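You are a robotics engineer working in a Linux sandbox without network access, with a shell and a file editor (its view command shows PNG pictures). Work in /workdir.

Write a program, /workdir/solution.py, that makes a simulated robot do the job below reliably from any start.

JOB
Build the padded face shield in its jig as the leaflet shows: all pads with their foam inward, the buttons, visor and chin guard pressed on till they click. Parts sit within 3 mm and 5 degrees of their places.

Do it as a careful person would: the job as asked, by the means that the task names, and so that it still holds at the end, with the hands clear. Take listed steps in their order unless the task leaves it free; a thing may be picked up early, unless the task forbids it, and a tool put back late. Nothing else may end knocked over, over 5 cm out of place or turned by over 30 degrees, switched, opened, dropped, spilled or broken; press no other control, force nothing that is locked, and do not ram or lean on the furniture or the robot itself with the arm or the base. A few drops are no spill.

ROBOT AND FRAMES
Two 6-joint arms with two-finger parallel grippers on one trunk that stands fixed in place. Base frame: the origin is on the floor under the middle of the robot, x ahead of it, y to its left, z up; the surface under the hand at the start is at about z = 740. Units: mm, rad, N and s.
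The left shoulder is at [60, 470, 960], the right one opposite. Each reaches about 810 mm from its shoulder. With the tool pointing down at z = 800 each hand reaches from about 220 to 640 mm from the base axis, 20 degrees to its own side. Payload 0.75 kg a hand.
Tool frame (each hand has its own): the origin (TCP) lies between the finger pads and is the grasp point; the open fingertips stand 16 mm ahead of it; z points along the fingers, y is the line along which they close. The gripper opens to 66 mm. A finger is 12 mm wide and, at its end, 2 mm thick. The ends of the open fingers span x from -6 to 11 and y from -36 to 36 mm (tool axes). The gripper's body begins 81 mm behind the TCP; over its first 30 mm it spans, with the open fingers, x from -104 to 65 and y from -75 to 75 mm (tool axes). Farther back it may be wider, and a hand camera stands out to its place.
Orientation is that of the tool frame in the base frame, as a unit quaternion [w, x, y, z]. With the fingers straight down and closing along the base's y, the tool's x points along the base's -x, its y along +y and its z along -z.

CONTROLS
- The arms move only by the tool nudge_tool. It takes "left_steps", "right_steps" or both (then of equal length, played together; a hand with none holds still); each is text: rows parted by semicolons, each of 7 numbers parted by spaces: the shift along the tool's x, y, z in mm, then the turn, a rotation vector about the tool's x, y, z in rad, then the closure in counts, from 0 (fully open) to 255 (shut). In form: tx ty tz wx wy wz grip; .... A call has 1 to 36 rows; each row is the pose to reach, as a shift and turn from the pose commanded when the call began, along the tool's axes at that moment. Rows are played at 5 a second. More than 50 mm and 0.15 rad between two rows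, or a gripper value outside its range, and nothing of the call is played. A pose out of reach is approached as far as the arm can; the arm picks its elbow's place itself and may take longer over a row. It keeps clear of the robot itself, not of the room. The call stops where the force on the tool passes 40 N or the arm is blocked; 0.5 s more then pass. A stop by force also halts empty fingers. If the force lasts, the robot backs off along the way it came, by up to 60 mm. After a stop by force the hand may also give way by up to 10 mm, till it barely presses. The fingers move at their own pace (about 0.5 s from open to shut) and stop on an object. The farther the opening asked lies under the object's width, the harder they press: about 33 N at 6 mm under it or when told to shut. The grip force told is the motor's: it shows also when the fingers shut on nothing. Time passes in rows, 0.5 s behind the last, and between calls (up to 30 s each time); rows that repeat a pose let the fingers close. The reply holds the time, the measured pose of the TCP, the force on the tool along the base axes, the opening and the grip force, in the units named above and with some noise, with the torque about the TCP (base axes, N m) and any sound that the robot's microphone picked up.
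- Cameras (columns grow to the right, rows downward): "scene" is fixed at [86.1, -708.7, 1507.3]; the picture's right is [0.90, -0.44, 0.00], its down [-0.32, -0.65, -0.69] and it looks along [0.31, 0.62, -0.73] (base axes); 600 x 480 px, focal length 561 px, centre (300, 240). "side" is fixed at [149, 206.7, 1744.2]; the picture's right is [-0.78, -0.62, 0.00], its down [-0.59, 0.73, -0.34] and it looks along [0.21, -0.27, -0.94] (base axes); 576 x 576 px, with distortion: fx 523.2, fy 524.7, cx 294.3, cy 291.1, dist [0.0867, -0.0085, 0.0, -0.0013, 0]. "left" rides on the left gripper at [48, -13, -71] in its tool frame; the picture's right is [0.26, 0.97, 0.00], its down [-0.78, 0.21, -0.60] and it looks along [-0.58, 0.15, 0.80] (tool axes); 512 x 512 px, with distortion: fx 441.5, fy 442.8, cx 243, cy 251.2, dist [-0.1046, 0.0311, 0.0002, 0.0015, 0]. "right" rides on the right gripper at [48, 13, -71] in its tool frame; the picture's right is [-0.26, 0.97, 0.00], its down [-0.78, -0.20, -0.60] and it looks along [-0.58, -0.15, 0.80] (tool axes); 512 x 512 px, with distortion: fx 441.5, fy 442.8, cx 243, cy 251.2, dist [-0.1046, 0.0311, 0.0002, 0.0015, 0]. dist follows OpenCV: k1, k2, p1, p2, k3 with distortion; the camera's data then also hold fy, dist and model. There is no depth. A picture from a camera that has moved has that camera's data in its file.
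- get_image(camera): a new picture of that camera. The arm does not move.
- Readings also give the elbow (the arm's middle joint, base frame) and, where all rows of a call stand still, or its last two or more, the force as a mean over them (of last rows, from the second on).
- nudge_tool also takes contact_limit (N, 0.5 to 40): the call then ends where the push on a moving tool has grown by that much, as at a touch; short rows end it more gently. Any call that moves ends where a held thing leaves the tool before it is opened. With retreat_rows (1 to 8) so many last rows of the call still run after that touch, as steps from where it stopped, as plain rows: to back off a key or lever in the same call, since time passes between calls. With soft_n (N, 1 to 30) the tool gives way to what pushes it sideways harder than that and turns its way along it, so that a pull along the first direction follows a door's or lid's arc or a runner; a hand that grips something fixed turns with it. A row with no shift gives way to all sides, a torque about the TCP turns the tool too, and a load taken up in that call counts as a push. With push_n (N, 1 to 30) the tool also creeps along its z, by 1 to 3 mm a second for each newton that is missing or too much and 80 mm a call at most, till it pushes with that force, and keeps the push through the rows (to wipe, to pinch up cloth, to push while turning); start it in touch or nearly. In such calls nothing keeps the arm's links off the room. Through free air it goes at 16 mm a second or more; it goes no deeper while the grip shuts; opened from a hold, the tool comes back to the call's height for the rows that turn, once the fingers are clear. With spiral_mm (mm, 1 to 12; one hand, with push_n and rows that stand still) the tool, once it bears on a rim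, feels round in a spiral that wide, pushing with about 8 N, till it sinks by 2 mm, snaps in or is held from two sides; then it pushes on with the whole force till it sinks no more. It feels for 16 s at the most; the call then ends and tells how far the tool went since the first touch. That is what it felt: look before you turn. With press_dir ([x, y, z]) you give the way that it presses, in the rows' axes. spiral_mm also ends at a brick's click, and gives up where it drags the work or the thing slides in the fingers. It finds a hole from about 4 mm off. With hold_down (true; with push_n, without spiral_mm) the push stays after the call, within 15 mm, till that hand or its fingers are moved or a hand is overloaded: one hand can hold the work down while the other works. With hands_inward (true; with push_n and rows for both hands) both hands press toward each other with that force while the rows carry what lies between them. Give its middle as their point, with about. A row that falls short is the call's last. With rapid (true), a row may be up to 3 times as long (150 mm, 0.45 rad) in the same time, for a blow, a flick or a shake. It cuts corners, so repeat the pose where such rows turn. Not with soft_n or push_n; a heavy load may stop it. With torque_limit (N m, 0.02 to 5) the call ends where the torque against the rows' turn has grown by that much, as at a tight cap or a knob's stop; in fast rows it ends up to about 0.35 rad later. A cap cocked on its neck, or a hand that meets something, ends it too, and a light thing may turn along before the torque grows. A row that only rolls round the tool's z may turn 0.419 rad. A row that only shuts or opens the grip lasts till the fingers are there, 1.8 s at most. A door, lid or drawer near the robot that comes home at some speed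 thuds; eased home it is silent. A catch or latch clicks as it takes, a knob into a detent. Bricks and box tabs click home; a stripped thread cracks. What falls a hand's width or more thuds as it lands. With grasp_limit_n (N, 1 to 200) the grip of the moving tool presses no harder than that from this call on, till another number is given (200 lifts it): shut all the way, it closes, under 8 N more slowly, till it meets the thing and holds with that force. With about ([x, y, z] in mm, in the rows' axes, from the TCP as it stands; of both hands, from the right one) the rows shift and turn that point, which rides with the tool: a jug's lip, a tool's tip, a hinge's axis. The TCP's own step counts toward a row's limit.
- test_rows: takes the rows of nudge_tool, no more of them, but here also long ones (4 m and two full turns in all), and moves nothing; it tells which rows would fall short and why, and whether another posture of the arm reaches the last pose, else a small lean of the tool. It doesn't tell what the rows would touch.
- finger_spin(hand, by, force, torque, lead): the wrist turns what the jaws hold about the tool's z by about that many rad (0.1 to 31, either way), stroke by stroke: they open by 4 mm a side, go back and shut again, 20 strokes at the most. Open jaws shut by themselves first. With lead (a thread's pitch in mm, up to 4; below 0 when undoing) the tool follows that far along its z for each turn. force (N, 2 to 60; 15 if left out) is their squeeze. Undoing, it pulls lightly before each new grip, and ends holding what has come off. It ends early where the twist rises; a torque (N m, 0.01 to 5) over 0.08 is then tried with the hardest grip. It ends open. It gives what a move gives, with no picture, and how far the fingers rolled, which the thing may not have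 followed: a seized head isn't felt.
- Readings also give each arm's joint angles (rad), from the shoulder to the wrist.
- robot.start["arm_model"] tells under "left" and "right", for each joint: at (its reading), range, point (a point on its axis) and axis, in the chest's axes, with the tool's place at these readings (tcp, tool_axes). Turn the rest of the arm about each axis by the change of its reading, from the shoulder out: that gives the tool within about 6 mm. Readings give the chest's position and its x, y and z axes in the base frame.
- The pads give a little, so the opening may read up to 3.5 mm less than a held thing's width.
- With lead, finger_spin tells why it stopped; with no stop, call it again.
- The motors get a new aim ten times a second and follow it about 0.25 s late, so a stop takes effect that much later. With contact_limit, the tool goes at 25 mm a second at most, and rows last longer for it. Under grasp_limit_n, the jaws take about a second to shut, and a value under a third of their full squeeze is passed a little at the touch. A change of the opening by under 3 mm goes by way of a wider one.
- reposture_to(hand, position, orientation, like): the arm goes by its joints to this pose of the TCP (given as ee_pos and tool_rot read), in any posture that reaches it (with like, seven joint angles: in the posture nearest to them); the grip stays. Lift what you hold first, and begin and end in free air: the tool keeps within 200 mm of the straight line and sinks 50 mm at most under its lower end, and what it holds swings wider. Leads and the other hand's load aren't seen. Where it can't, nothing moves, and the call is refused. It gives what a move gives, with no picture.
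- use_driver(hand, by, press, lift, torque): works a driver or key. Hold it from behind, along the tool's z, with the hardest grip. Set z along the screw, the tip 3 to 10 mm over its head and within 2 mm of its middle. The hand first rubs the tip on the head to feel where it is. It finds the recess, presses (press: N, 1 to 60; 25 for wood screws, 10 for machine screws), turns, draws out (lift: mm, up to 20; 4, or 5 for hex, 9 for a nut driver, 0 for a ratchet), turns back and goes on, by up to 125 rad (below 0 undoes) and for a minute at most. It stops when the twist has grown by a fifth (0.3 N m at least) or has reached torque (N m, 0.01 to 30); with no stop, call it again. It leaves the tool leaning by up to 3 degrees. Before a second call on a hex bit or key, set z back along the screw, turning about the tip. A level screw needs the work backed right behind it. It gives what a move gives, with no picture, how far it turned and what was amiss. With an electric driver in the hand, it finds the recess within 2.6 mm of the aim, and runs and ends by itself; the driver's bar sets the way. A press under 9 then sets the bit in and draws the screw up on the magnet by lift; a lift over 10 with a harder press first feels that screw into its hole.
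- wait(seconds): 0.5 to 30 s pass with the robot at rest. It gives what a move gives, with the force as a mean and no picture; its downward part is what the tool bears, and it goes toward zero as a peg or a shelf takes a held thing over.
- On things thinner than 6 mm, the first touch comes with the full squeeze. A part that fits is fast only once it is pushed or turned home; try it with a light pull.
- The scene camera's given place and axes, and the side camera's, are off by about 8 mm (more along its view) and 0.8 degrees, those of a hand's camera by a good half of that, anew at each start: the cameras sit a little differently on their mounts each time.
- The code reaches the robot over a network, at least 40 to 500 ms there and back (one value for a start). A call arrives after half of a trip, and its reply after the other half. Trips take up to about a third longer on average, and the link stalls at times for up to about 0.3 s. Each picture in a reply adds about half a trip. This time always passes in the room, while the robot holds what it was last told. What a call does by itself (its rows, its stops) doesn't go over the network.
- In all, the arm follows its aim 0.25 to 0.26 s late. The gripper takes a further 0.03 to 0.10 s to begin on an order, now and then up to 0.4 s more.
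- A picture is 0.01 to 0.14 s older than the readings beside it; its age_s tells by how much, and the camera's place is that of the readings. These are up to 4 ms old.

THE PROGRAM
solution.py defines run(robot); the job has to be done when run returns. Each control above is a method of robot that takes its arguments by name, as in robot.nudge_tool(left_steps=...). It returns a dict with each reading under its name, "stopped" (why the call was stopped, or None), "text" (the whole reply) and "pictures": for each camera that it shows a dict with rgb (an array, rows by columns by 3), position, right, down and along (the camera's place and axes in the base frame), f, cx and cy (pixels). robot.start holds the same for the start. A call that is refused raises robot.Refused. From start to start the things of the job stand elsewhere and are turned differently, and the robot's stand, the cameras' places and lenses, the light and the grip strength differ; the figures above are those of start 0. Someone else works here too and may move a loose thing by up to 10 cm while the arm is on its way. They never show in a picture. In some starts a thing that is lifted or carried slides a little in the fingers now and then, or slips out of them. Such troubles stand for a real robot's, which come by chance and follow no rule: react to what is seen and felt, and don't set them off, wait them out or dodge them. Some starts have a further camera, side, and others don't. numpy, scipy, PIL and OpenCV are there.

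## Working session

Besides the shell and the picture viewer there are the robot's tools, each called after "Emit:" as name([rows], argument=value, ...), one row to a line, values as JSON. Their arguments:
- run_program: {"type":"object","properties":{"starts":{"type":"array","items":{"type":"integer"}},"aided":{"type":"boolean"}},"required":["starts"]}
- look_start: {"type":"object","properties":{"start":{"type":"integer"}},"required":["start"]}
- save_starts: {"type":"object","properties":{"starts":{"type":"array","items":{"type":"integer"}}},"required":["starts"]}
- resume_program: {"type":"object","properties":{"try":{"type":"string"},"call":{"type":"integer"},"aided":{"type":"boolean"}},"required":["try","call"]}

Start 0 reads:
time_s: 0.0
left_ee_pos: [340.0, 93.5, 1034.3]
left_tool_rot: [-0.005, 0.003, 1.0, 0.008]
left_contact_force: [0.9, -0.8, -0.4]
left_torque: [-0.01, -0.01, -0.01]
left_finger_gap: 65.9
left_grip_force: 0.1
left_joint angles: [0.932, 0.408, 0.0, 1.087, 0.0, 1.663, 0.927]
left_elbow: [164.1, 331.0, 1212.2]
right_ee_pos: [309.5, -170.3, 1060.8]
right_tool_rot: [-0.004, -0.002, 1.0, -0.004]
right_contact_force: [0.6, 0.2, -0.4]
right_torque: [-0.01, 0.01, 0.02]
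right_finger_gap: 65.9
right_grip_force: 0.1
right_joint angles: [0.876, 0.112, 0.0, 1.429, 0.002, 1.614, 0.871]
right_elbow: [118.9, -398.9, 1251.0]
chest position: [0.1, -0.1, 960.0]
chest axes: [[1.0, -0.0002, 0.0], [0.0002, 1.0, 0.0], [0.0, 0.0, 1.0]]
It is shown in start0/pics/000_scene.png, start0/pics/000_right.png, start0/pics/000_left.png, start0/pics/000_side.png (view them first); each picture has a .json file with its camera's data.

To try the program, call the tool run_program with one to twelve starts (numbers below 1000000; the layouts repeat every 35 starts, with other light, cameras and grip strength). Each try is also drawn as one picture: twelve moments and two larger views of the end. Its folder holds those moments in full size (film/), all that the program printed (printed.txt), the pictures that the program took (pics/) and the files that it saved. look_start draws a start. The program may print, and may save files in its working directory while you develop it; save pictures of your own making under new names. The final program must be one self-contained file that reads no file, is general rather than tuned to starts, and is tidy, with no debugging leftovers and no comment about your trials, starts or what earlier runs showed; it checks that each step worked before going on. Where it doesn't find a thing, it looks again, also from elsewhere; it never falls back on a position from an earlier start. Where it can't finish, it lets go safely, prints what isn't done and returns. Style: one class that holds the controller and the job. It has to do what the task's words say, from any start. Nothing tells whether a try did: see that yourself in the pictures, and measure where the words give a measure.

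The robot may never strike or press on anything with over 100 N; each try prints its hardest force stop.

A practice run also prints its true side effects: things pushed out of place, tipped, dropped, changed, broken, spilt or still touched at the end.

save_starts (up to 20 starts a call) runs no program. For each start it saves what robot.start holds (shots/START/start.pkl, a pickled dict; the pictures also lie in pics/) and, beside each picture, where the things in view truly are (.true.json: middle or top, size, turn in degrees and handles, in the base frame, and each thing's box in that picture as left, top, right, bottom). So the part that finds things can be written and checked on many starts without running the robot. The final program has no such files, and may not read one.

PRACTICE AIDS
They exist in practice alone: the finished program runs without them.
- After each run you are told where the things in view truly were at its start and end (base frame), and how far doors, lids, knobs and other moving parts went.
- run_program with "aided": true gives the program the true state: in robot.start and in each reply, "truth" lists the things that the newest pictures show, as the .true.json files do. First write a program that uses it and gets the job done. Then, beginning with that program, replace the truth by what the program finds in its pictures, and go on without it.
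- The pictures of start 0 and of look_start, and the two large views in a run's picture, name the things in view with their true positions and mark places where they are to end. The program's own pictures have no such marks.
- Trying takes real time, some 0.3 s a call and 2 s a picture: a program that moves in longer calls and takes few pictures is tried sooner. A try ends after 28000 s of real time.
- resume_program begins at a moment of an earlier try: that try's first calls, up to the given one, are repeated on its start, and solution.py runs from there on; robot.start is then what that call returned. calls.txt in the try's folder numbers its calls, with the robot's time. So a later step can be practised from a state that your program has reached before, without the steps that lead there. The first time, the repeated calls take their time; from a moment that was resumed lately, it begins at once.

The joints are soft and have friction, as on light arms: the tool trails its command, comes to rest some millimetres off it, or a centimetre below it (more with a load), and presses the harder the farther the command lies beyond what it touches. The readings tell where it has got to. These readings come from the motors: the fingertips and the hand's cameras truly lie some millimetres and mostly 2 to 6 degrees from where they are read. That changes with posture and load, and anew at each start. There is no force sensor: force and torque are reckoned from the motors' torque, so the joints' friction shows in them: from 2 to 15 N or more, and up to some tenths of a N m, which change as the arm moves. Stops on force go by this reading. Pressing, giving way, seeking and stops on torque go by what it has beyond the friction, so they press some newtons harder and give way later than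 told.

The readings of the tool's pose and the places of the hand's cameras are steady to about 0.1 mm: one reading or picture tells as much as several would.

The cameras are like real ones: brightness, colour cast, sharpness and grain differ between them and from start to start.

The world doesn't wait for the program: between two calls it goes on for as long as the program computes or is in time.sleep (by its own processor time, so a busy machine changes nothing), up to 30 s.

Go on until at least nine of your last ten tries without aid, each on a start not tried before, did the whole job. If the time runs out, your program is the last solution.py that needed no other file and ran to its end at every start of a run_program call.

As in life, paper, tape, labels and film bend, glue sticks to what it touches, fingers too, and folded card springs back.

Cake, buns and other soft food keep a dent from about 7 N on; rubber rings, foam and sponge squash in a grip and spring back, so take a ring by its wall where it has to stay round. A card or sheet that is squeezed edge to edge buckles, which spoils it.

```bash
cd /workdir; ls -laR . | head -60; cat start0/pics/*.json; nproc; free -g; python3 -c "import cv2, scipy, numpy; print(cv2.__version__, scipy.__version__, numpy.__version__)"; pip list 2>/dev/null
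```

```text
.:
total 16
drwxr-xr-x  4 agent agent 4096 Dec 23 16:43 .
drwxr-xr-x 22 root  root  4096 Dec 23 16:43 ..
drwxr-xr-x  2 agent agent 4096 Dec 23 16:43 pics
drwxr-xr-x  3 agent agent 4096 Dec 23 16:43 start0

./pics:
total 8
drwxr-xr-x 2 agent agent 4096 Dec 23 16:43 .
drwxr-xr-x 4 agent agent 4096 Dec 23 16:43 ..

./start0:
total 12
drwxr-xr-x 3 agent agent 4096 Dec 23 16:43 .
drwxr-xr-x 4 agent agent 4096 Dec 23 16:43 ..
drwxr-xr-x 2 agent agent 4096 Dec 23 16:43 pics

./start0/pics:
total 1680
drwxr-xr-x 2 agent agent   4096 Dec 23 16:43 .
drwxr-xr-x 3 agent agent   4096 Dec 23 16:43 ..
-rw-r--r-- 1 agent agent    273 Jan  1  1970 000_left.json
-rw-r--r-- 1 agent agent 312633 Jan  1  1970 000_left.png
-rw-r--r-- 1 agent agent    275 Jan  1  1970 000_right.json
-rw-r--r-- 1 agent agent 390049 Jan  1  1970 000_right.png
-rw-r--r-- 1 agent agent    195 Jan  1  1970 000_scene.json
-rw-r--r-- 1 agent agent 444501 Jan  1  1970 000_scene.png
-rw-r--r-- 1 agent agent    271 Jan  1  1970 000_side.json
-rw-r--r-- 1 agent agent 537223 Jan  1  1970 000_side.png
{"position": [292.6, 80.2, 1105.2], "right": [-0.2535, 0.9672, 0.0161], "down": [0.7821, 0.1952, 0.5917], "along": [0.5692, 0.1626, -0.8059], "f": 441.5, "cx": 243.0, "cy": 251.2, "fy": 442.8, "dist": [-0.1046, 0.0311, 0.0002, 0.0015, 0], "model": "radial", "age_s": 0.021}{"position": [261.7, -157.1, 1132.4], "right": [0.25, 0.9681, -0.0119], "down": [0.7826, -0.1948, 0.5913], "along": [0.5702, -0.1571, -0.8063], "f": 441.5, "cx": 243.0, "cy": 251.2, "fy": 442.8, "dist": [-0.1046, 0.0311, 0.0002, 0.0015, 0], "model": "radial", "age_s": 0.048}{"position": [86.1, -708.7, 1507.3], "right": [0.8958, -0.4444, 0.0], "down": [-0.3226, -0.6504, -0.6876], "along": [0.3056, 0.616, -0.7261], "f": 560.8, "cx": 300.0, "cy": 240.0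, "age_s": 0.022}{"position": [149.0, 206.7, 1744.2], "right": [-0.7812, -0.6243, 0.0], "down": [-0.587, 0.7345, -0.3405], "along": [0.2126, -0.266, -0.9402], "f": 523.2, "cx": 294.3, "cy": 291.1, "fy": 524.7, "dist": [0.0867, -0.0085, 0.0, -0.0013, 0], "model": "radial", "age_s": 0.048}2
               total        used        free      shared  buff/cache   available
Mem:               3           0           3           0           0           3
Swap:              0           0           0
4.12.0 1.16.1 2.3.5
```

View /workdir/start0/pics/000_scene.png

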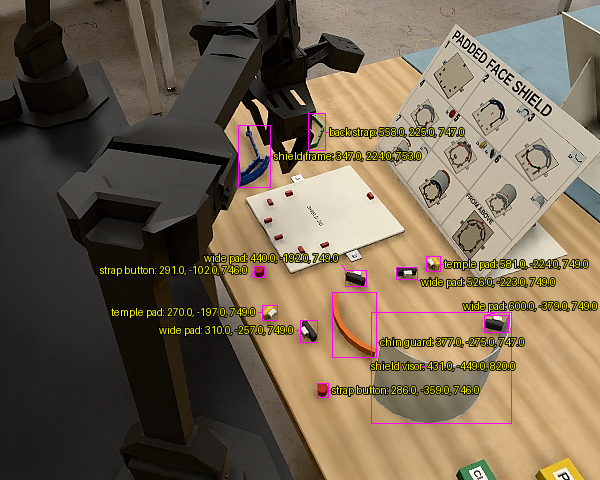

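View /workdir/start0/pics/000_right.png

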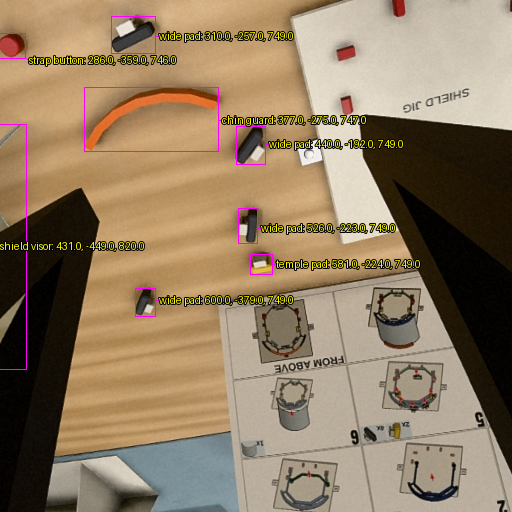

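View /workdir/start0/pics/000_left.png

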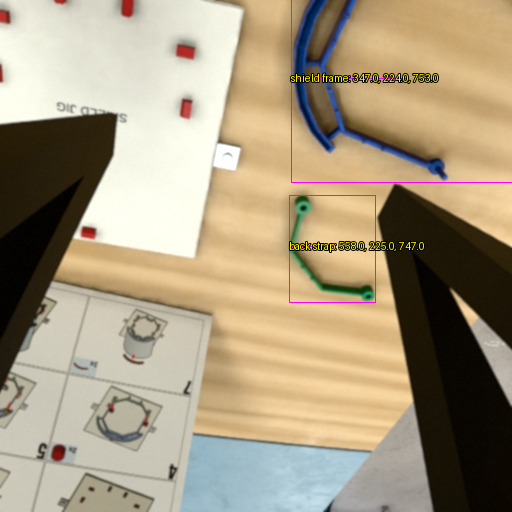

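View /workdir/start0/pics/000_side.png

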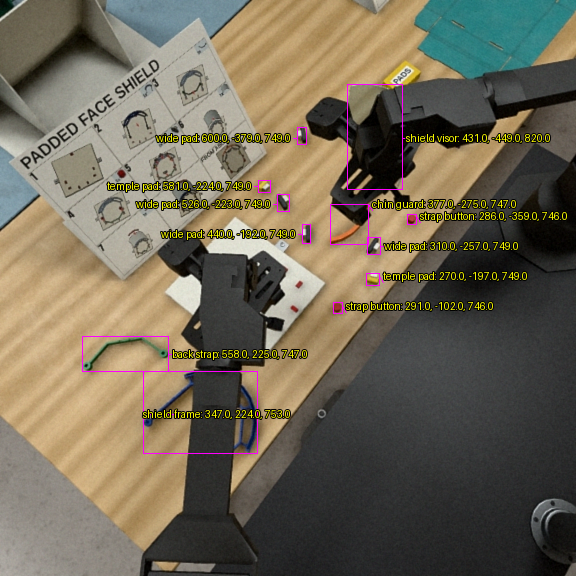

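Emit:
save_starts(starts=[0,1,2,3,4,5,6,7,8,9,10,11,12,13,14,15,16,17,18,19])

```text
shots/0: start.pkl, pics/000_scene.true.json, pics/000_right.true.json, pics/000_left.true.json, pics/000_side.true.json
shots/1: start.pkl, pics/000_scene.true.json, pics/000_right.true.json, pics/000_left.true.json, pics/000_side.true.json
shots/2: start.pkl, pics/000_scene.true.json, pics/000_right.true.json, pics/000_left.true.json, pics/000_side.true.json
shots/3: start.pkl, pics/000_scene.true.json, pics/000_right.true.json, pics/000_left.true.json, pics/000_side.true.json
shots/4: start.pkl, pics/000_scene.true.json, pics/000_right.true.json, pics/000_left.true.json, pics/000_side.true.json
shots/5: start.pkl, pics/000_scene.true.json, pics/000_right.true.json, pics/000_left.true.json, pics/000_side.true.json
shots/6: start.pkl, pics/000_scene.true.json, pics/000_right.true.json, pics/000_left.true.json, pics/000_side.true.json
shots/7: start.pkl, pics/000_scene.true.json, pics/000_right.true.json, pics/000_left.true.json, pics/000_side.true.json
shots/8: start.pkl, pics/000_scene.true.json, pics/000_right.true.json, pics/000_left.true.json, pics/000_side.true.json
shots/9: start.pkl, pics/000_scene.true.json, pics/000_right.true.json, pics/000_left.true.json, pics/000_side.true.json
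shots/10: start.pkl, pics/000_scene.true.json, pics/000_right.true.json, pics/000_left.true.json, pics/000_side.true.json
shots/11: start.pkl, pics/000_scene.true.json, pics/000_right.true.json, pics/000_left.true.json, pics/000_side.true.json
shots/12: start.pkl, pics/000_scene.true.json, pics/000_right.true.json, pics/000_left.true.json, pics/000_side.true.json
shots/13: start.pkl, pics/000_scene.true.json, pics/000_right.true.json, pics/000_left.true.json, pics/000_side.true.json
shots/14: start.pkl, pics/000_scene.true.json, pics/000_right.true.json, pics/000_left.true.json, pics/000_side.true.json
shots/15: start.pkl, pics/000_scene.true.json, pics/000_right.true.json, pics/000_left.true.json, pics/000_side.true.json
shots/16: start.pkl, pics/000_scene.true.json, pics/000_right.true.json, pics/000_left.true.json, pics/000_side.true.json
shots/17: start.pkl, pics/000_scene.true.json, pics/000_right.true.json, pics/000_left.true.json, pics/000_side.true.json
shots/18: start.pkl, pics/000_scene.true.json, pics/000_right.true.json, pics/000_left.true.json, pics/000_side.true.json
shots/19: start.pkl, pics/000_scene.true.json, pics/000_right.true.json, pics/000_left.true.json, pics/000_side.true.json
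```

Emit:
look_start(start=1)

```text
time_s: 0.0
left_ee_pos: [456.4, 381.5, 1007.6]
left_tool_rot: [-0.006, 0.001, 1.0, 0.002]
left_contact_force: [0.1, -0.2, -1.0]
left_torque: [0.02, 0.04, 0.03]
left_finger_gap: 66.0
left_grip_force: 0.1
left_joint angles: [0.22, 0.176, 0.0, 1.52, 0.0, 1.459, 0.218]
left_elbow: [167.8, 446.0, 1245.0]
right_ee_pos: [284.2, -51.1, 1054.8]
right_tool_rot: [-0.003, -0.003, 1.0, -0.006]
right_contact_force: [0.2, 0.4, 0.2]
right_torque: [-0.03, 0.04, -0.01]
right_finger_gap: 66.0
right_grip_force: 0.1
right_joint angles: [1.079, 0.442, 0.0, 0.967, 0.0, 1.749, 1.073]
right_elbow: [145.9, -310.0, 1206.0]
chest position: [-0.0, -0.1, 960.0]
chest axes: [[1.0, 0.0, 0.0], [0.0, 1.0, 0.0], [0.0, 0.0, 1.0]]
pictures: runs/002_start1/pics/000_scene.png, runs/002_start1/pics/000_right.png, runs/002_start1/pics/000_left.png, runs/002_start1/pics/000_side.png
```

```bash
cd /workdir; python3 -c "
import json
d=json.load(open('shots/0/pics/000_scene.true.json'))
print(type(d))
for x in (d if isinstance(d,list) else d.items()): print(x)
import pickle
s=pickle.load(open('shots/0/start.pkl','rb'))
for k,v in s.items():
    if k!='pictures': print(k,v)
print({k:(v if k!='rgb' else v.shape) for k,v in s['pictures']['left'].items()})
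"; ls shots/0 shots/0/pics
```

```text
<class 'dict'>
('time_s', 0.0)
('things', [{'name': 'shield frame', 'centre': [347.0, 224.0, 753.0], 'size': [191.0, 179.0, 27.0], 'yaw': 171.0, 'tilt': 0, 'foot_top_z': [740.0, 767.0], 'box': [238, 125, 270, 187]}, {'name': 'back strap', 'centre': [558.0, 225.0, 747.0], 'size': [159.0, 47.0, 15.0], 'yaw': 48.0, 'tilt': 0, 'foot_top_z': [740.0, 755.0], 'box': [308, 113, 325, 150]}, {'name': 'wide pad', 'centre': [600.0, -379.0, 749.0], 'size': [36.0, 18.0, 18.0], 'yaw': -42.0, 'tilt': 0, 'foot_top_z': [740.0, 757.0], 'box': [484, 315, 508, 332]}, {'name': 'wide pad', 'centre': [440.0, -192.0, 749.0], 'size': [36.0, 18.0, 18.0], 'yaw': -50.0, 'tilt': 0, 'foot_top_z': [740.0, 757.0], 'box': [345, 270, 366, 286]}, {'name': 'wide pad', 'centre': [526.0, -223.0, 749.0], 'size': [36.0, 18.0, 18.0], 'yaw': 158.0, 'tilt': 0, 'foot_top_z': [740.0, 757.0], 'box': [396, 267, 417, 279]}, {'name': 'wide pad', 'centre': [310.0, -257.0, 749.0], 'size': [36.0, 18.0, 18.0], 'yaw': 95.0, 'tilt': 0, 'foot_top_z': [740.0, 757.0], 'box': [300, 320, 317, 342]}, {'name': 'temple pad', 'centre': [581.0, -224.0, 749.0], 'size': [24.0, 18.0, 18.0], 'yaw': 86.0, 'tilt': 0, 'foot_top_z': [740.0, 757.0], 'box': [426, 256, 440, 271]}, {'name': 'temple pad', 'centre': [270.0, -197.0, 749.0], 'size': [24.0, 18.0, 18.0], 'yaw': -156.0, 'tilt': 0, 'foot_top_z': [740.0, 757.0], 'box': [262, 305, 277, 320]}, {'name': 'strap button', 'centre': [286.0, -359.0, 746.0], 'size': [17.0, 17.0, 13.0], 'yaw': 140.0, 'tilt': 0, 'foot_top_z': [740.0, 753.0], 'box': [317, 383, 328, 397]}, {'name': 'strap button', 'centre': [291.0, -102.0, 746.0], 'size': [17.0, 17.0, 13.0], 'yaw': -160.0, 'tilt': 0, 'foot_top_z': [740.0, 753.0], 'box': [254, 266, 264, 277]}, {'name': 'shield visor',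 'centre': [431.0, -449.0, 820.0], 'size': [182.0, 64.0, 160.0], 'yaw': 166.0, 'tilt': 0, 'foot_top_z': [740.0, 900.0], 'handles': [[424.0, -479.0, 885.0]], 'box': [371, 312, 511, 423]}, {'name': 'chin guard', 'centre': [377.0, -275.0, 747.0], 'size': [134.0, 31.0, 15.0], 'yaw': 90.0, 'tilt': 0, 'foot_top_z': [740.0, 755.0], 'box': [332, 292, 376, 357]}])
stopped None
text time_s: 0.0
left_ee_pos: [340.0, 93.5, 1034.3]
left_tool_rot: [-0.005, 0.003, 1.0, 0.008]
left_contact_force: [0.9, -0.8, -0.4]
left_torque: [-0.01, -0.01, -0.01]
left_finger_gap: 65.9
left_grip_force: 0.1
left_joint angles: [0.932, 0.408, 0.0, 1.087, 0.0, 1.663, 0.927]
left_elbow: [164.1, 331.0, 1212.2]
right_ee_pos: [309.5, -170.3, 1060.8]
right_tool_rot: [-0.004, -0.002, 1.0, -0.004]
right_contact_force: [0.6, 0.2, -0.4]
right_torque: [-0.01, 0.01, 0.02]
right_finger_gap: 65.9
right_grip_force: 0.1
right_joint angles: [0.876, 0.112, 0.0, 1.429, 0.002, 1.614, 0.871]
right_elbow: [118.9, -398.9, 1251.0]
chest position: [0.1, -0.1, 960.0]
chest axes: [[1.0, -0.0002, 0.0], [0.0002, 1.0, 0.0], [0.0, 0.0, 1.0]]
time_s 0.0
left_ee_pos [340.0, 93.5, 1034.3]
left_tool_rot [-0.005, 0.003, 1.0, 0.008]
left_contact_force [0.9, -0.8, -0.4]
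left_torque [-0.01, -0.01, -0.01]
left_finger_gap 65.9
left_grip_force 0.1
left_joint angles [0.932, 0.408, 0.0, 1.087, 0.0, 1.663, 0.927]
left_elbow [164.1, 331.0, 1212.2]
right_ee_pos [309.5, -170.3, 1060.8]
right_tool_rot [-0.004, -0.002, 1.0, -0.004]
right_contact_force [0.6, 0.2, -0.4]
right_torque [-0.01, 0.01, 0.02]
right_finger_gap 65.9
right_grip_force 0.1
right_joint angles [0.876, 0.112, 0.0, 1.429, 0.002, 1.614, 0.871]
right_elbow [118.9, -398.9, 1251.0]
chest position [0.1, -0.1, 960.0]
chest axes [[1.0, -0.0002, 0.0], [0.0002, 1.0, 0.0], [0.0, 0.0, 1.0]]
arm_model {'left': {'at': [0.93131, 0.40841, 0.0, 1.08786, 0.0, 1.664, 0.92625], 'range': [[-3.05433, 3.05433], [-1.81514, 1.22173], [0.0, 0.0], [0.03491, 3.10669], [-3.05433, 3.05433], [-1.8326, 2.19911], [-3.05433, 3.05433]], 'point': [[60.0, 470.0, -48.1], [60.0, 470.0, 0.0], [60.0, 470.0, 0.0], [163.7, 330.6, 251.7], [282.7, 170.5, 266.6], [342.2, 90.5, 274.0], [341.1, 92.1, 169.3]], 'axis': [[0.0, 0.0, -1.0], [0.8024, 0.5968, 0.0], [0.0, 0.0, 0.0], [0.8024, 0.5968, 0.0], [-0.5951, 0.8002, -0.0745], [0.8024, 0.5968, 0.0], [0.0111, -0.015, 0.9998]], 'slides': [False, False, False, False, False, False, False], 'tcp': [340.1, 93.5, 74.3], 'tool_axes': [[-0.9999, 0.0042, 0.0104], [0.0044, 0.9999, 0.0149], [-0.0103, 0.015, -0.9998]]}, 'right': {'at': [0.87563, 0.11222, 0.0, 1.42855, 0.00209, 1.61426, 0.87074], 'range': [[-3.05433, 3.05433], [-1.81514, 1.22173], [0.0, 0.0], [0.03491, 3.10669], [-3.05433, 3.05433], [-1.8326, 2.19911], [-3.05433, 3.05433]], 'point': [[60.0, -470.0, -48.0], [60.0, -470.0, 0.0], [60.0, -470.0, 0.0], [119.4, -398.7, 291.4], [247.5, -245.2, 297.4], [311.5, -168.5, 300.4], [310.4, -169.4, 195.7]], 'axis': [[0.0, 0.0, 1.0], [-0.7679, 0.6406, 0.0], [0.0, 0.0, 0.0], [-0.7679, 0.6406, 0.0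], [0.6403, 0.7676, 0.0299], [-0.768, 0.6405, 0.0021], [-0.0103, -0.0092, -0.9999]], 'slides': [False, False, False, False, False, False, False], 'tcp': [309.5, -170.3, 100.7], 'tool_axes': [[-0.9999, -0.0042, 0.0096], [-0.0042, 1.0, -0.0091], [-0.0095, -0.0092, -0.9999]]}}
{'position': array([ 292.6,   80.2, 1105.2]), 'right': array([-0.2535,  0.9672,  0.0161]), 'down': array([0.7821, 0.1952, 0.5917]), 'along': array([ 0.5692,  0.1626, -0.8059]), 'f': 441.5, 'cx': 243.0, 'cy': 251.2, 'fy': 442.8, 'dist': array([-0.1046,  0.0311,  0.0002,  0.0015,  0.    ]), 'model': 'radial', 'age_s': 0.021, 'rgb': (512, 512, 3)}
shots/0:
pics
start.pkl

shots/0/pics:
000_left.json
000_left.png
000_left.true.json
000_right.json
000_right.png
000_right.true.json
000_scene.json
000_scene.png
000_scene.true.json
000_side.json
000_side.png
000_side.true.json
```

View /workdir/runs/002_start1/pics/000_scene.png

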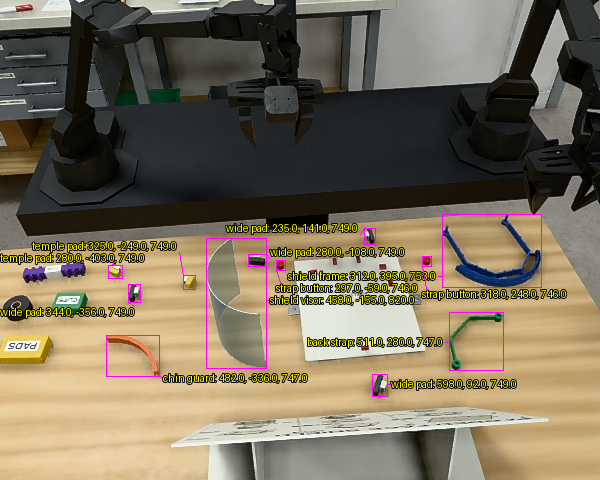

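View /workdir/runs/002_start1/pics/000_side.png

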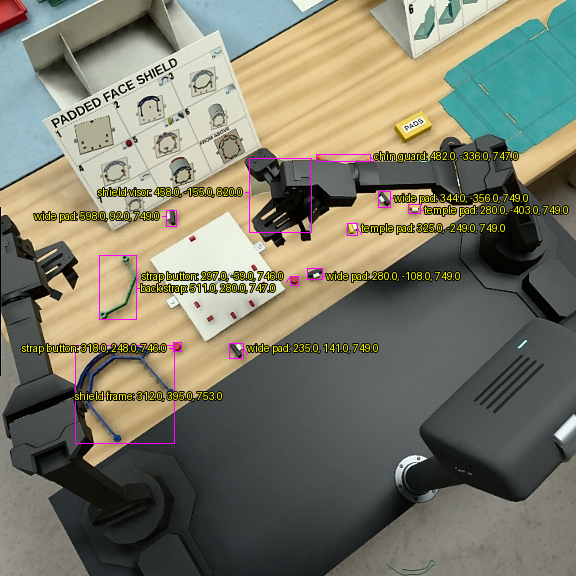

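Emit:
save_starts(starts=[20,21,22,23,24,25,26,27,28,29,30,31,32,33,34,35])

```text
shots/20: start.pkl, pics/000_scene.true.json, pics/000_right.true.json, pics/000_left.true.json, pics/000_side.true.json
shots/21: start.pkl, pics/000_scene.true.json, pics/000_right.true.json, pics/000_left.true.json, pics/000_side.true.json
shots/22: start.pkl, pics/000_scene.true.json, pics/000_right.true.json, pics/000_left.true.json, pics/000_side.true.json
shots/23: start.pkl, pics/000_scene.true.json, pics/000_right.true.json, pics/000_left.true.json, pics/000_side.true.json
shots/24: start.pkl, pics/000_scene.true.json, pics/000_right.true.json, pics/000_left.true.json, pics/000_side.true.json
shots/25: start.pkl, pics/000_scene.true.json, pics/000_right.true.json, pics/000_left.true.json, pics/000_side.true.json
shots/26: start.pkl, pics/000_scene.true.json, pics/000_right.true.json, pics/000_left.true.json, pics/000_side.true.json
shots/27: start.pkl, pics/000_scene.true.json, pics/000_right.true.json, pics/000_left.true.json, pics/000_side.true.json
shots/28: start.pkl, pics/000_scene.true.json, pics/000_right.true.json, pics/000_left.true.json, pics/000_side.true.json
shots/29: start.pkl, pics/000_scene.true.json, pics/000_right.true.json, pics/000_left.true.json, pics/000_side.true.json
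shots/30: start.pkl, pics/000_scene.true.json, pics/000_right.true.json, pics/000_left.true.json, pics/000_side.true.json
shots/31: start.pkl, pics/000_scene.true.json, pics/000_right.true.json, pics/000_left.true.json, pics/000_side.true.json
shots/32: start.pkl, pics/000_scene.true.json, pics/000_right.true.json, pics/000_left.true.json, pics/000_side.true.json
shots/33: start.pkl, pics/000_scene.true.json, pics/000_right.true.json, pics/000_left.true.json, pics/000_side.true.json
shots/34: start.pkl, pics/000_scene.true.json, pics/000_right.true.json, pics/000_left.true.json, pics/000_side.true.json
shots/35: start.pkl, pics/000_scene.true.json, pics/000_right.true.json, pics/000_left.true.json, pics/000_side.true.json
```

```bash
cd /workdir; mkdir -p v tools; cat > tools/mont.py <<'E'
import sys, cv2, numpy as np
def mont(files, out, cols=3, w=600, labels=None):
    ims=[]
    for i,f in enumerate(files):
        im=cv2.imread(f) if isinstance(f,str) else f
        if im is None: im=np.zeros((480,600,3),np.uint8)
        h=int(im.shape[0]*w/im.shape[1]); im=cv2.resize(im,(w,h),interpolation=cv2.INTER_AREA if w<im.shape[1] else cv2.INTER_CUBIC)
        lab=labels[i] if labels else (f.split('/')[-1] if isinstance(f,str) else str(i))
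        cv2.putText(im,lab,(3,14),0,0.5,(0,0,0),3);cv2.putText(im,lab,(3,14),0,0.5,(0,255,255),1)
        ims.append(im)
    H=max(i.shape[0] for i in ims)
    ims=[np.pad(i,((0,H-i.shape[0]),(0,0),(0,0))) for i in ims]
    while len(ims)%cols: ims.append(np.zeros_like(ims[0]))
    cv2.imwrite(out,np.vstack([np.hstack(ims[i:i+cols]) for i in range(0,len(ims),cols)]))
if __name__=='__main__':
    mont(sys.argv[4:],sys.argv[1],int(sys.argv[2]),int(sys.argv[3]))
E
python3 -c "
import sys; sys.path.insert(0,'tools')
from mont import *
mont([f'shots/{i}/pics/000_scene.png' for i in range(12)],'v/a.png',4,500,[str(i) for i in range(12)])
"
```

```text
(no output)
```

View /workdir/v/a.png

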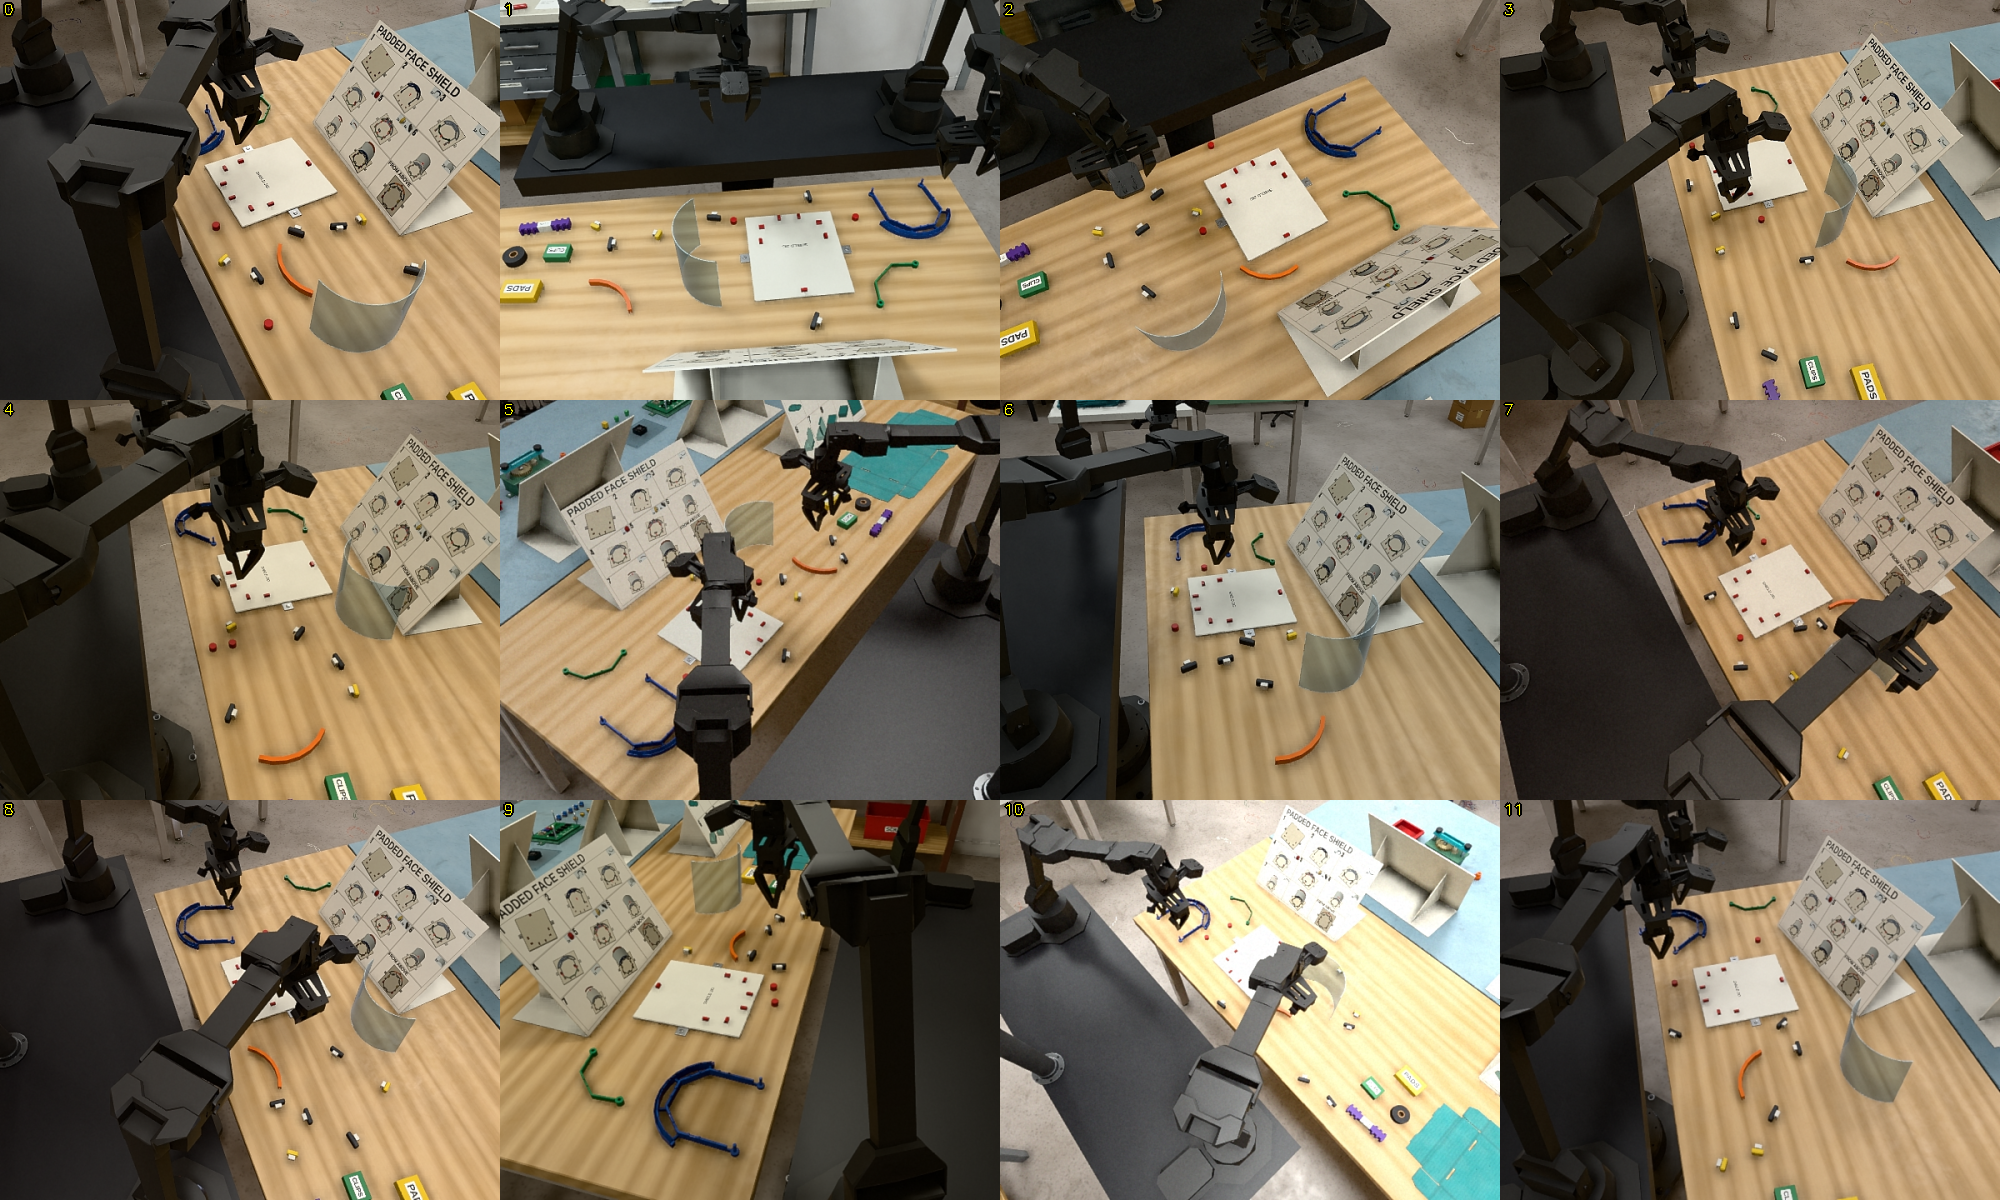

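```bash
cd /workdir; python3 -c "
import json,glob,pickle,numpy as np
from collections import defaultdict
D=defaultdict(list)
for i in range(36):
    T={}
    for f in glob.glob(f'shots/{i}/pics/*.true.json'):
        for t in json.load(open(f))['things']:
            T[(t['name'],tuple(t['centre']))]=t
    s=pickle.load(open(f'shots/{i}/start.pkl','rb'))
    print(i,len(T),list(s['pictures']),s['pictures']['scene']['position'],s['left_ee_pos'],s['right_ee_pos'],s['chest position'],s['pictures']['left']['f'],s['pictures']['left']['rgb'].shape)
    for t in T.values(): D[t['name']].append(t['centre']+[t['yaw']])
for k,v in D.items():
    v=np.array(v); print(k,len(v),v.min(0),v.max(0))
print(sorted(np.array(D['shield visor'])[:,3]))
print(sorted(np.array(D['shield frame'])[:,3]))
print(sorted(np.array(D['back strap'])[:,3]))
print(sorted(np.array(D['chin guard'])[:,3]))
"
```

```text
0 12 ['scene', 'right', 'left', 'side'] [  86.1 -708.7 1507.3] [340.0, 93.5, 1034.3] [309.5, -170.3, 1060.8] [0.1, -0.1, 960.0] 441.5 (512, 512, 3)
1 12 ['scene', 'right', 'left', 'side'] [1059.   -72.6 1575.9] [456.4, 381.5, 1007.6] [284.2, -51.1, 1054.8] [-0.0, -0.1, 960.0] 441.5 (512, 512, 3)
2 15 ['scene', 'right', 'left', 'side'] [ 884.4 -227.1 1659.7] [328.2, 128.5, 1023.6] [407.2, -249.0, 983.2] [-0.0, 0.0, 960.0] 441.5 (512, 512, 3)
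3 13 ['scene', 'right', 'left', 'side'] [ 263.7 -733.1 1641.2] [351.0, 31.9, 1030.5] [370.3, -276.4, 1051.7] [0.1, -0.1, 960.3] 441.5 (512, 512, 3)
4 14 ['scene', 'right', 'left', 'side'] [ 251.5 -711.2 1468.8] [275.2, 87.4, 1056.8] [359.6, -212.0, 1060.9] [0.0, -0.1, 960.1] 441.5 (512, 512, 3)
5 12 ['scene', 'right', 'left', 'side'] [ -95.3  589.8 1826.2] [342.4, 84.2, 1029.5] [350.7, -269.9, 1058.8] [0.1, 0.0, 960.0] 441.5 (512, 512, 3)
6 13 ['scene', 'right', 'left', 'side'] [ 319.2 -874.2 1453.3] [326.1, 135.8, 1047.4] [397.7, -198.1, 994.6] [0.0, 0.0, 960.0] 441.5 (512, 512, 3)
7 16 ['scene', 'right', 'left', 'side'] [ 115.  -515.3 1693.8] [351.2, 15.2, 977.9] [425.9, -396.3, 1023.7] [0.1, 0.0, 959.9] 441.5 (512, 512, 3)
8 13 ['scene', 'right', 'left', 'side'] [ 151.4 -602.4 1687.8] [379.8, 172.5, 972.9] [380.6, -224.7, 1014.3] [0.2, -0.0, 960.0] 441.5 (512, 512, 3)
9 16 ['scene', 'right', 'left', 'side'] [ 152.   720.9 1419.1] [285.2, 41.2, 1063.0] [370.2, -400.8, 1079.4] [-0.0, 0.0, 960.1] 441.5 (512, 512, 3)
10 14 ['scene', 'right', 'left', 'side'] [  44.3 -571.1 1754.7] [285.9, 36.3, 1042.7] [354.6, -335.7, 1011.6] [0.1, 0.0, 959.9] 441.5 (512, 512, 3)
11 12 ['scene', 'right', 'left', 'side'] [ 276.5 -768.1 1594.8] [335.3, 109.4, 1023.4] [264.6, -115.5, 1074.4] [-0.1, -0.1, 960.0] 441.5 (512, 512, 3)
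12 16 ['scene', 'right', 'left', 'side'] [  -4.3 -423.6 1694.9] [349.3, 42.7, 1012.3] [321.9, -311.8, 993.2] [0.2, 0.1, 959.9] 441.5 (512, 512, 3)
13 12 ['scene', 'right', 'left', 'side'] [-6.0000e-01 -1.0926e+03  1.7274e+03] [286.0, 36.5, 1053.5] [392.5, -305.9, 1076.2] [0.1, -0.0, 960.0] 441.5 (512, 512, 3)
14 14 ['scene', 'right', 'left', 'side'] [1088.4  -62.4 1643.4] [345.3, 69.5, 1028.6] [340.6, -242.3, 1065.5] [-0.0, -0.2, 959.9] 441.5 (512, 512, 3)
15 12 ['scene', 'right', 'left', 'side'] [ 219.8 -665.4 1574.2] [385.0, 269.0, 1072.8] [287.8, -21.2, 1034.0] [0.1, -0.1, 960.0] 441.5 (512, 512, 3)
16 12 ['scene', 'right', 'left', 'side'] [ 736.8 -520.2 1638.1] [344.8, 71.6, 1026.5] [365.8, -200.9, 1016.9] [-0.1, -0.0, 960.1] 441.5 (512, 512, 3)
17 12 ['scene', 'right', 'left', 'side'] [ 162.6 -772.  1481.3] [267.6, 109.6, 1066.6] [302.8, -181.4, 1079.8] [-0.2, 0.0, 960.1] 441.5 (512, 512, 3)
18 12 ['scene', 'right', 'left', 'side'] [ 201.4 -789.4 1416.1] [277.3, 80.3, 1075.2] [307.5, -173.9, 1058.0] [0.1, 0.0, 959.9] 441.5 (512, 512, 3)
19 14 ['scene', 'right', 'left', 'side'] [1010.  -429.6 1455.9] [385.5, 159.4, 980.3] [362.1, -206.4, 1024.2] [-0.1, 0.2, 960.0] 441.5 (512, 512, 3)
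20 12 ['scene', 'right', 'left', 'side'] [ 104.8 -664.8 1920.8] [332.6, 116.8, 996.8] [370.1, -190.4, 1009.0] [-0.1, -0.1, 959.8] 441.5 (512, 512, 3)
21 12 ['scene', 'right', 'left', 'side'] [ 430.  -521.7 1603.6] [323.6, 332.6, 1041.2] [351.1, -31.1, 1034.0] [0.1, -0.1, 960.0] 441.5 (512, 512, 3)
22 14 ['scene', 'right', 'left', 'side'] [ 963.3   38.1 1725. ] [388.9, 149.7, 980.7] [322.7, -141.8, 997.2] [0.0, -0.0, 959.9] 441.5 (512, 512, 3)
23 16 ['scene', 'right', 'left', 'side'] [ 854.7  381.  1553.5] [285.7, 36.8, 1078.4] [391.0, -376.2, 990.8] [0.1, -0.1, 959.9] 441.5 (512, 512, 3)
24 12 ['scene', 'right', 'left', 'side'] [ 325.1 -676.6 1545.4] [326.0, 136.6, 1011.9] [337.5, -100.6, 1025.4] [0.1, -0.0, 960.1] 441.5 (512, 512, 3)
25 15 ['scene', 'right', 'left', 'side'] [ 213.3  662.  1531.1] [285.3, 41.4, 1058.0] [408.5, -339.9, 1010.4] [0.1, -0.0, 960.0] 441.5 (512, 512, 3)
26 16 ['scene', 'right', 'left', 'side'] [ 260.1 -824.9 1468. ] [287.3, 3.6, 950.2] [375.5, -362.8, 984.8] [-0.0, -0.0, 960.0] 441.5 (512, 512, 3)
27 12 ['scene', 'right', 'left', 'side'] [1095.2 -184.6 1556.4] [345.3, 69.7, 1037.4] [409.8, -253.0, 1038.2] [0.2, -0.0, 960.0] 441.5 (512, 512, 3)
28 12 ['scene', 'right', 'left', 'side'] [  -99.6 -1212.6  1558.6] [336.0, 108.3, 991.3] [365.9, -200.0, 1005.1] [0.1, 0.1, 960.0] 441.5 (512, 512, 3)
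29 12 ['scene', 'right', 'left', 'side'] [  24.5  658.4 1976.3] [342.8, 82.0, 1022.0] [302.7, -182.8, 1072.5] [0.2, -0.2, 960.0] 441.5 (512, 512, 3)
30 12 ['scene', 'right', 'left', 'side'] [ 601.9 -626.1 1651.2] [341.6, 84.0, 977.1] [307.0, -175.6, 1066.5] [-0.0, -0.0, 959.9] 441.5 (512, 512, 3)
31 14 ['scene', 'right', 'left', 'side'] [-346.   678.7 1765.1] [283.6, -42.0, 949.6] [295.2, -386.8, 1058.8] [0.1, -0.0, 959.9] 441.5 (512, 512, 3)
32 13 ['scene', 'right', 'left', 'side'] [ 179.7  849.7 1468.4] [316.3, 156.7, 1065.6] [330.5, -123.0, 1003.3] [-0.1, -0.2, 960.0] 441.5 (512, 512, 3)
33 13 ['scene', 'right', 'left', 'side'] [ 237.4  787.7 1443.1] [344.3, 236.1, 1019.7] [277.6, -76.9, 1049.6] [-0.1, -0.1, 960.1] 441.5 (512, 512, 3)
34 16 ['scene', 'right', 'left', 'side'] [1152.5 -425.1 1500.1] [285.9, -28.7, 949.5] [349.8, -472.5, 987.7] [-0.2, 0.0, 960.1] 441.5 (512, 512, 3)
35 13 ['scene', 'right', 'left', 'side'] [ 303.   664.2 1408.1] [348.2, 54.5, 1033.2] [434.0, -256.5, 974.7] [0.1, -0.1, 960.2] 441.5 (512, 512, 3)
shield frame 36 [ 279.  185.  753. -175.] [485. 434. 753. 179.]
back strap 36 [ 484.   93.  747. -174.] [742. 393. 747. 175.]
wide pad 144 [ 205. -577.  749. -178.] [678. 276. 749. 179.]
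temple pad 72 [ 222. -487.  749. -176.] [736. 229. 749. 173.]
strap button 72 [ 219. -378.  746. -172.] [599. 398. 746. 177.]
shield visor 36 [ 426. -479.  820. -179.] [700. -57. 820. 179.]
chin guard 36 [ 281. -491.  747. -178.] [721. -50. 747. 178.]
clip packet 17 [ 360. -630.  751.  -95.] [ 460. -480.  751.  -95.]
ear saver bundle 12 [ 270. -680.  750.  -86.] [ 370. -530.  750.  -86.]
pad packet 8 [ 460. -690.  751.  -95.] [ 510. -590.  751.  -95.]
leaflet 5 [693. -93. 873. -95.] [770. 202. 873. -84.]
elastic roll 6 [ 360. -730.  750.  -90.] [ 410. -680.  750.  -90.]
[np.float64(-179.0), np.float64(-166.0), np.float64(-161.0), np.float64(-155.0), np.float64(-155.0), np.float64(-153.0), np.float64(-121.0), np.float64(-110.0), np.float64(-106.0), np.float64(-100.0), np.float64(-96.0), np.float64(-90.0), np.float64(-83.0), np.float64(-49.0), np.float64(-27.0), np.float64(0.0), np.float64(1.0), np.float64(7.0), np.float64(18.0), np.float64(30.0), np.float64(41.0), np.float64(61.0), np.float64(65.0), np.float64(79.0), np.float64(90.0), np.float64(97.0), np.float64(99.0), np.float64(103.0), np.float64(144.0), np.float64(147.0), np.float64(149.0), np.float64(163.0), np.float64(166.0), np.float64(166.0), np.float64(166.0), np.float64(179.0)]
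[np.float64(-175.0), np.float64(-174.0), np.float64(-173.0), np.float64(-168.0), np.float64(-146.0), np.float64(-135.0), np.float64(-119.0), np.float64(-114.0), np.float64(-101.0), np.float64(-95.0), np.float64(-93.0), np.float64(-90.0), np.float64(-82.0), np.float64(-74.0), np.float64(-52.0), np.float64(-3.0), np.float64(-3.0), np.float64(6.0), np.float64(6.0), np.float64(19.0), np.float64(42.0), np.float64(47.0), np.float64(56.0), np.float64(63.0), np.float64(72.0), np.float64(88.0), np.float64(88.0), np.float64(89.0), np.float64(93.0), np.float64(105.0), np.float64(105.0), np.float64(108.0), np.float64(130.0), np.float64(171.0), np.float64(171.0), np.float64(179.0)]
[np.float64(-174.0), np.float64(-157.0), np.float64(-127.0), np.float64(-122.0), np.float64(-121.0), np.float64(-117.0), np.float64(-109.0), np.float64(-108.0), np.float64(-106.0), np.float64(-100.0), np.float64(-90.0), np.float64(-89.0), np.float64(-83.0), np.float64(-80.0), np.float64(-78.0), np.float64(-67.0), np.float64(-66.0), np.float64(-51.0), np.float64(-50.0), np.float64(-35.0), np.float64(-3.0), np.float64(6.0), np.float64(48.0), np.float64(48.0), np.float64(69.0), np.float64(72.0), np.float64(75.0), np.float64(85.0), np.float64(99.0), np.float64(104.0), np.float64(106.0), np.float64(112.0), np.float64(114.0), np.float64(118.0), np.float64(138.0), np.float64(175.0)]
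[np.float64(-178.0), np.float64(-178.0), np.float64(-175.0), np.float64(-171.0), np.float64(-154.0), np.float64(-149.0), np.float64(-117.0), np.float64(-115.0), np.float64(-109.0), np.float64(-97.0), np.float64(-94.0), np.float64(-94.0), np.float64(-83.0), np.float64(-83.0), np.float64(-75.0), np.float64(-45.0), np.float64(-34.0), np.float64(-32.0), np.float64(-2.0), np.float64(4.0), np.float64(15.0), np.float64(15.0), np.float64(43.0), np.float64(50.0), np.float64(57.0), np.float64(70.0), np.float64(79.0), np.float64(90.0), np.float64(90.0), np.float64(100.0), np.float64(128.0), np.float64(132.0), np.float64(155.0), np.float64(160.0), np.float64(167.0), np.float64(178.0)]
```

```bash
cd /workdir; cat > tools/base.py <<'E'
import numpy as np, cv2, pickle
from scipy.spatial.transform import Rotation as Rot
def quat(q): return Rot.from_quat([q[1],q[2],q[3],q[0]]).as_matrix()
def rz(a): return Rot.from_rotvec([0,0,a]).as_matrix()
def ry(a): return Rot.from_rotvec([0,a,0]).as_matrix()
def rx(a): return Rot.from_rotvec([a,0,0]).as_matrix()
DOWN=np.diag([-1.,1,-1])
class B:
    def __init__(s,robot):
        s.r=robot; s.last=robot.start; s.log=[]
        s.cmd={h:(np.array(s.last[h+'_ee_pos']),quat(s.last[h+'_tool_rot'])) for h in('left','right')}
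        s.g={'left':0,'right':0}
    def pose(s,h): return np.array(s.last[h+'_ee_pos']),quat(s.last[h+'_tool_rot'])
    def rows(s,h,p,R,g=None,v=45,w=0.14,hold=0):
        p0,R0=s.cmd[h]; g=s.g[h] if g is None else g
        d=R0.T@(np.array(p)-p0); rv=Rot.from_matrix(R0.T@R).as_rotvec()
        n=max(1,int(np.ceil(max(np.linalg.norm(d)/v,np.linalg.norm(rv)/w))))
        ts=[(i+1)/n for i in range(n)]+[1]*hold
        return ';'.join(' '.join('%.4f'%x for x in [*(d*t),*(rv*t)])+' %d'%g for t in ts)
    def go(s,h,p,R,g=None,v=45,w=0.14,hold=0,show=False,**kw):
        o=s.r.nudge_tool(**{h+'_steps':s.rows(h,p,R,g,v,w,hold)},**kw)
        if g is not None: s.g[h]=g
        s.last=o; s.cmd[h]=(np.array(p,float),R)
        q,Q=s.pose(h)
        print(h,'cmd',np.round(p,1),'err',np.round(q-p,1),np.round(np.degrees(Rot.from_matrix(Q@R.T).as_rotvec()),1),'F',o[h+'_contact_force'],'gap',o[h+'_finger_gap'],'stop',o['stopped'],'t',o['time_s'],list(o['pictures']))
        if show: print(o['text'])
        s.log.append({k:v for k,v in o.items()})
        return o
    def pic(s,c):
        o=s.r.get_image(camera=c); s.log.append(dict(o)); return o
    def save(s): pickle.dump(s.log,open('log.pkl','wb'))
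E
cat > tools/e1.py <<'E'
def run(robot):
    b=B(robot)
    print([x for x in dir(robot) if not x.startswith('_')])
    b.go('right',[300,-300,1050],DOWN,show=True)
    for y,z in ((130,1000),(30,1000),(-50,1000),(-50,930),(30,930),(130,930),(130,880),(30,880),(-50,880)):
        b.go('left',[600-(1000-z)*0.5,y,z],rz(-0.25)@ry(-0.35)@DOWN)
        o=b.pic('left')
    print(o['text'])
    print(o.keys())
    b.go('left',[400,100,1000],DOWN)
    b.save()
E
cat tools/base.py tools/e1.py > solution.py
```

```text
(no output)
```

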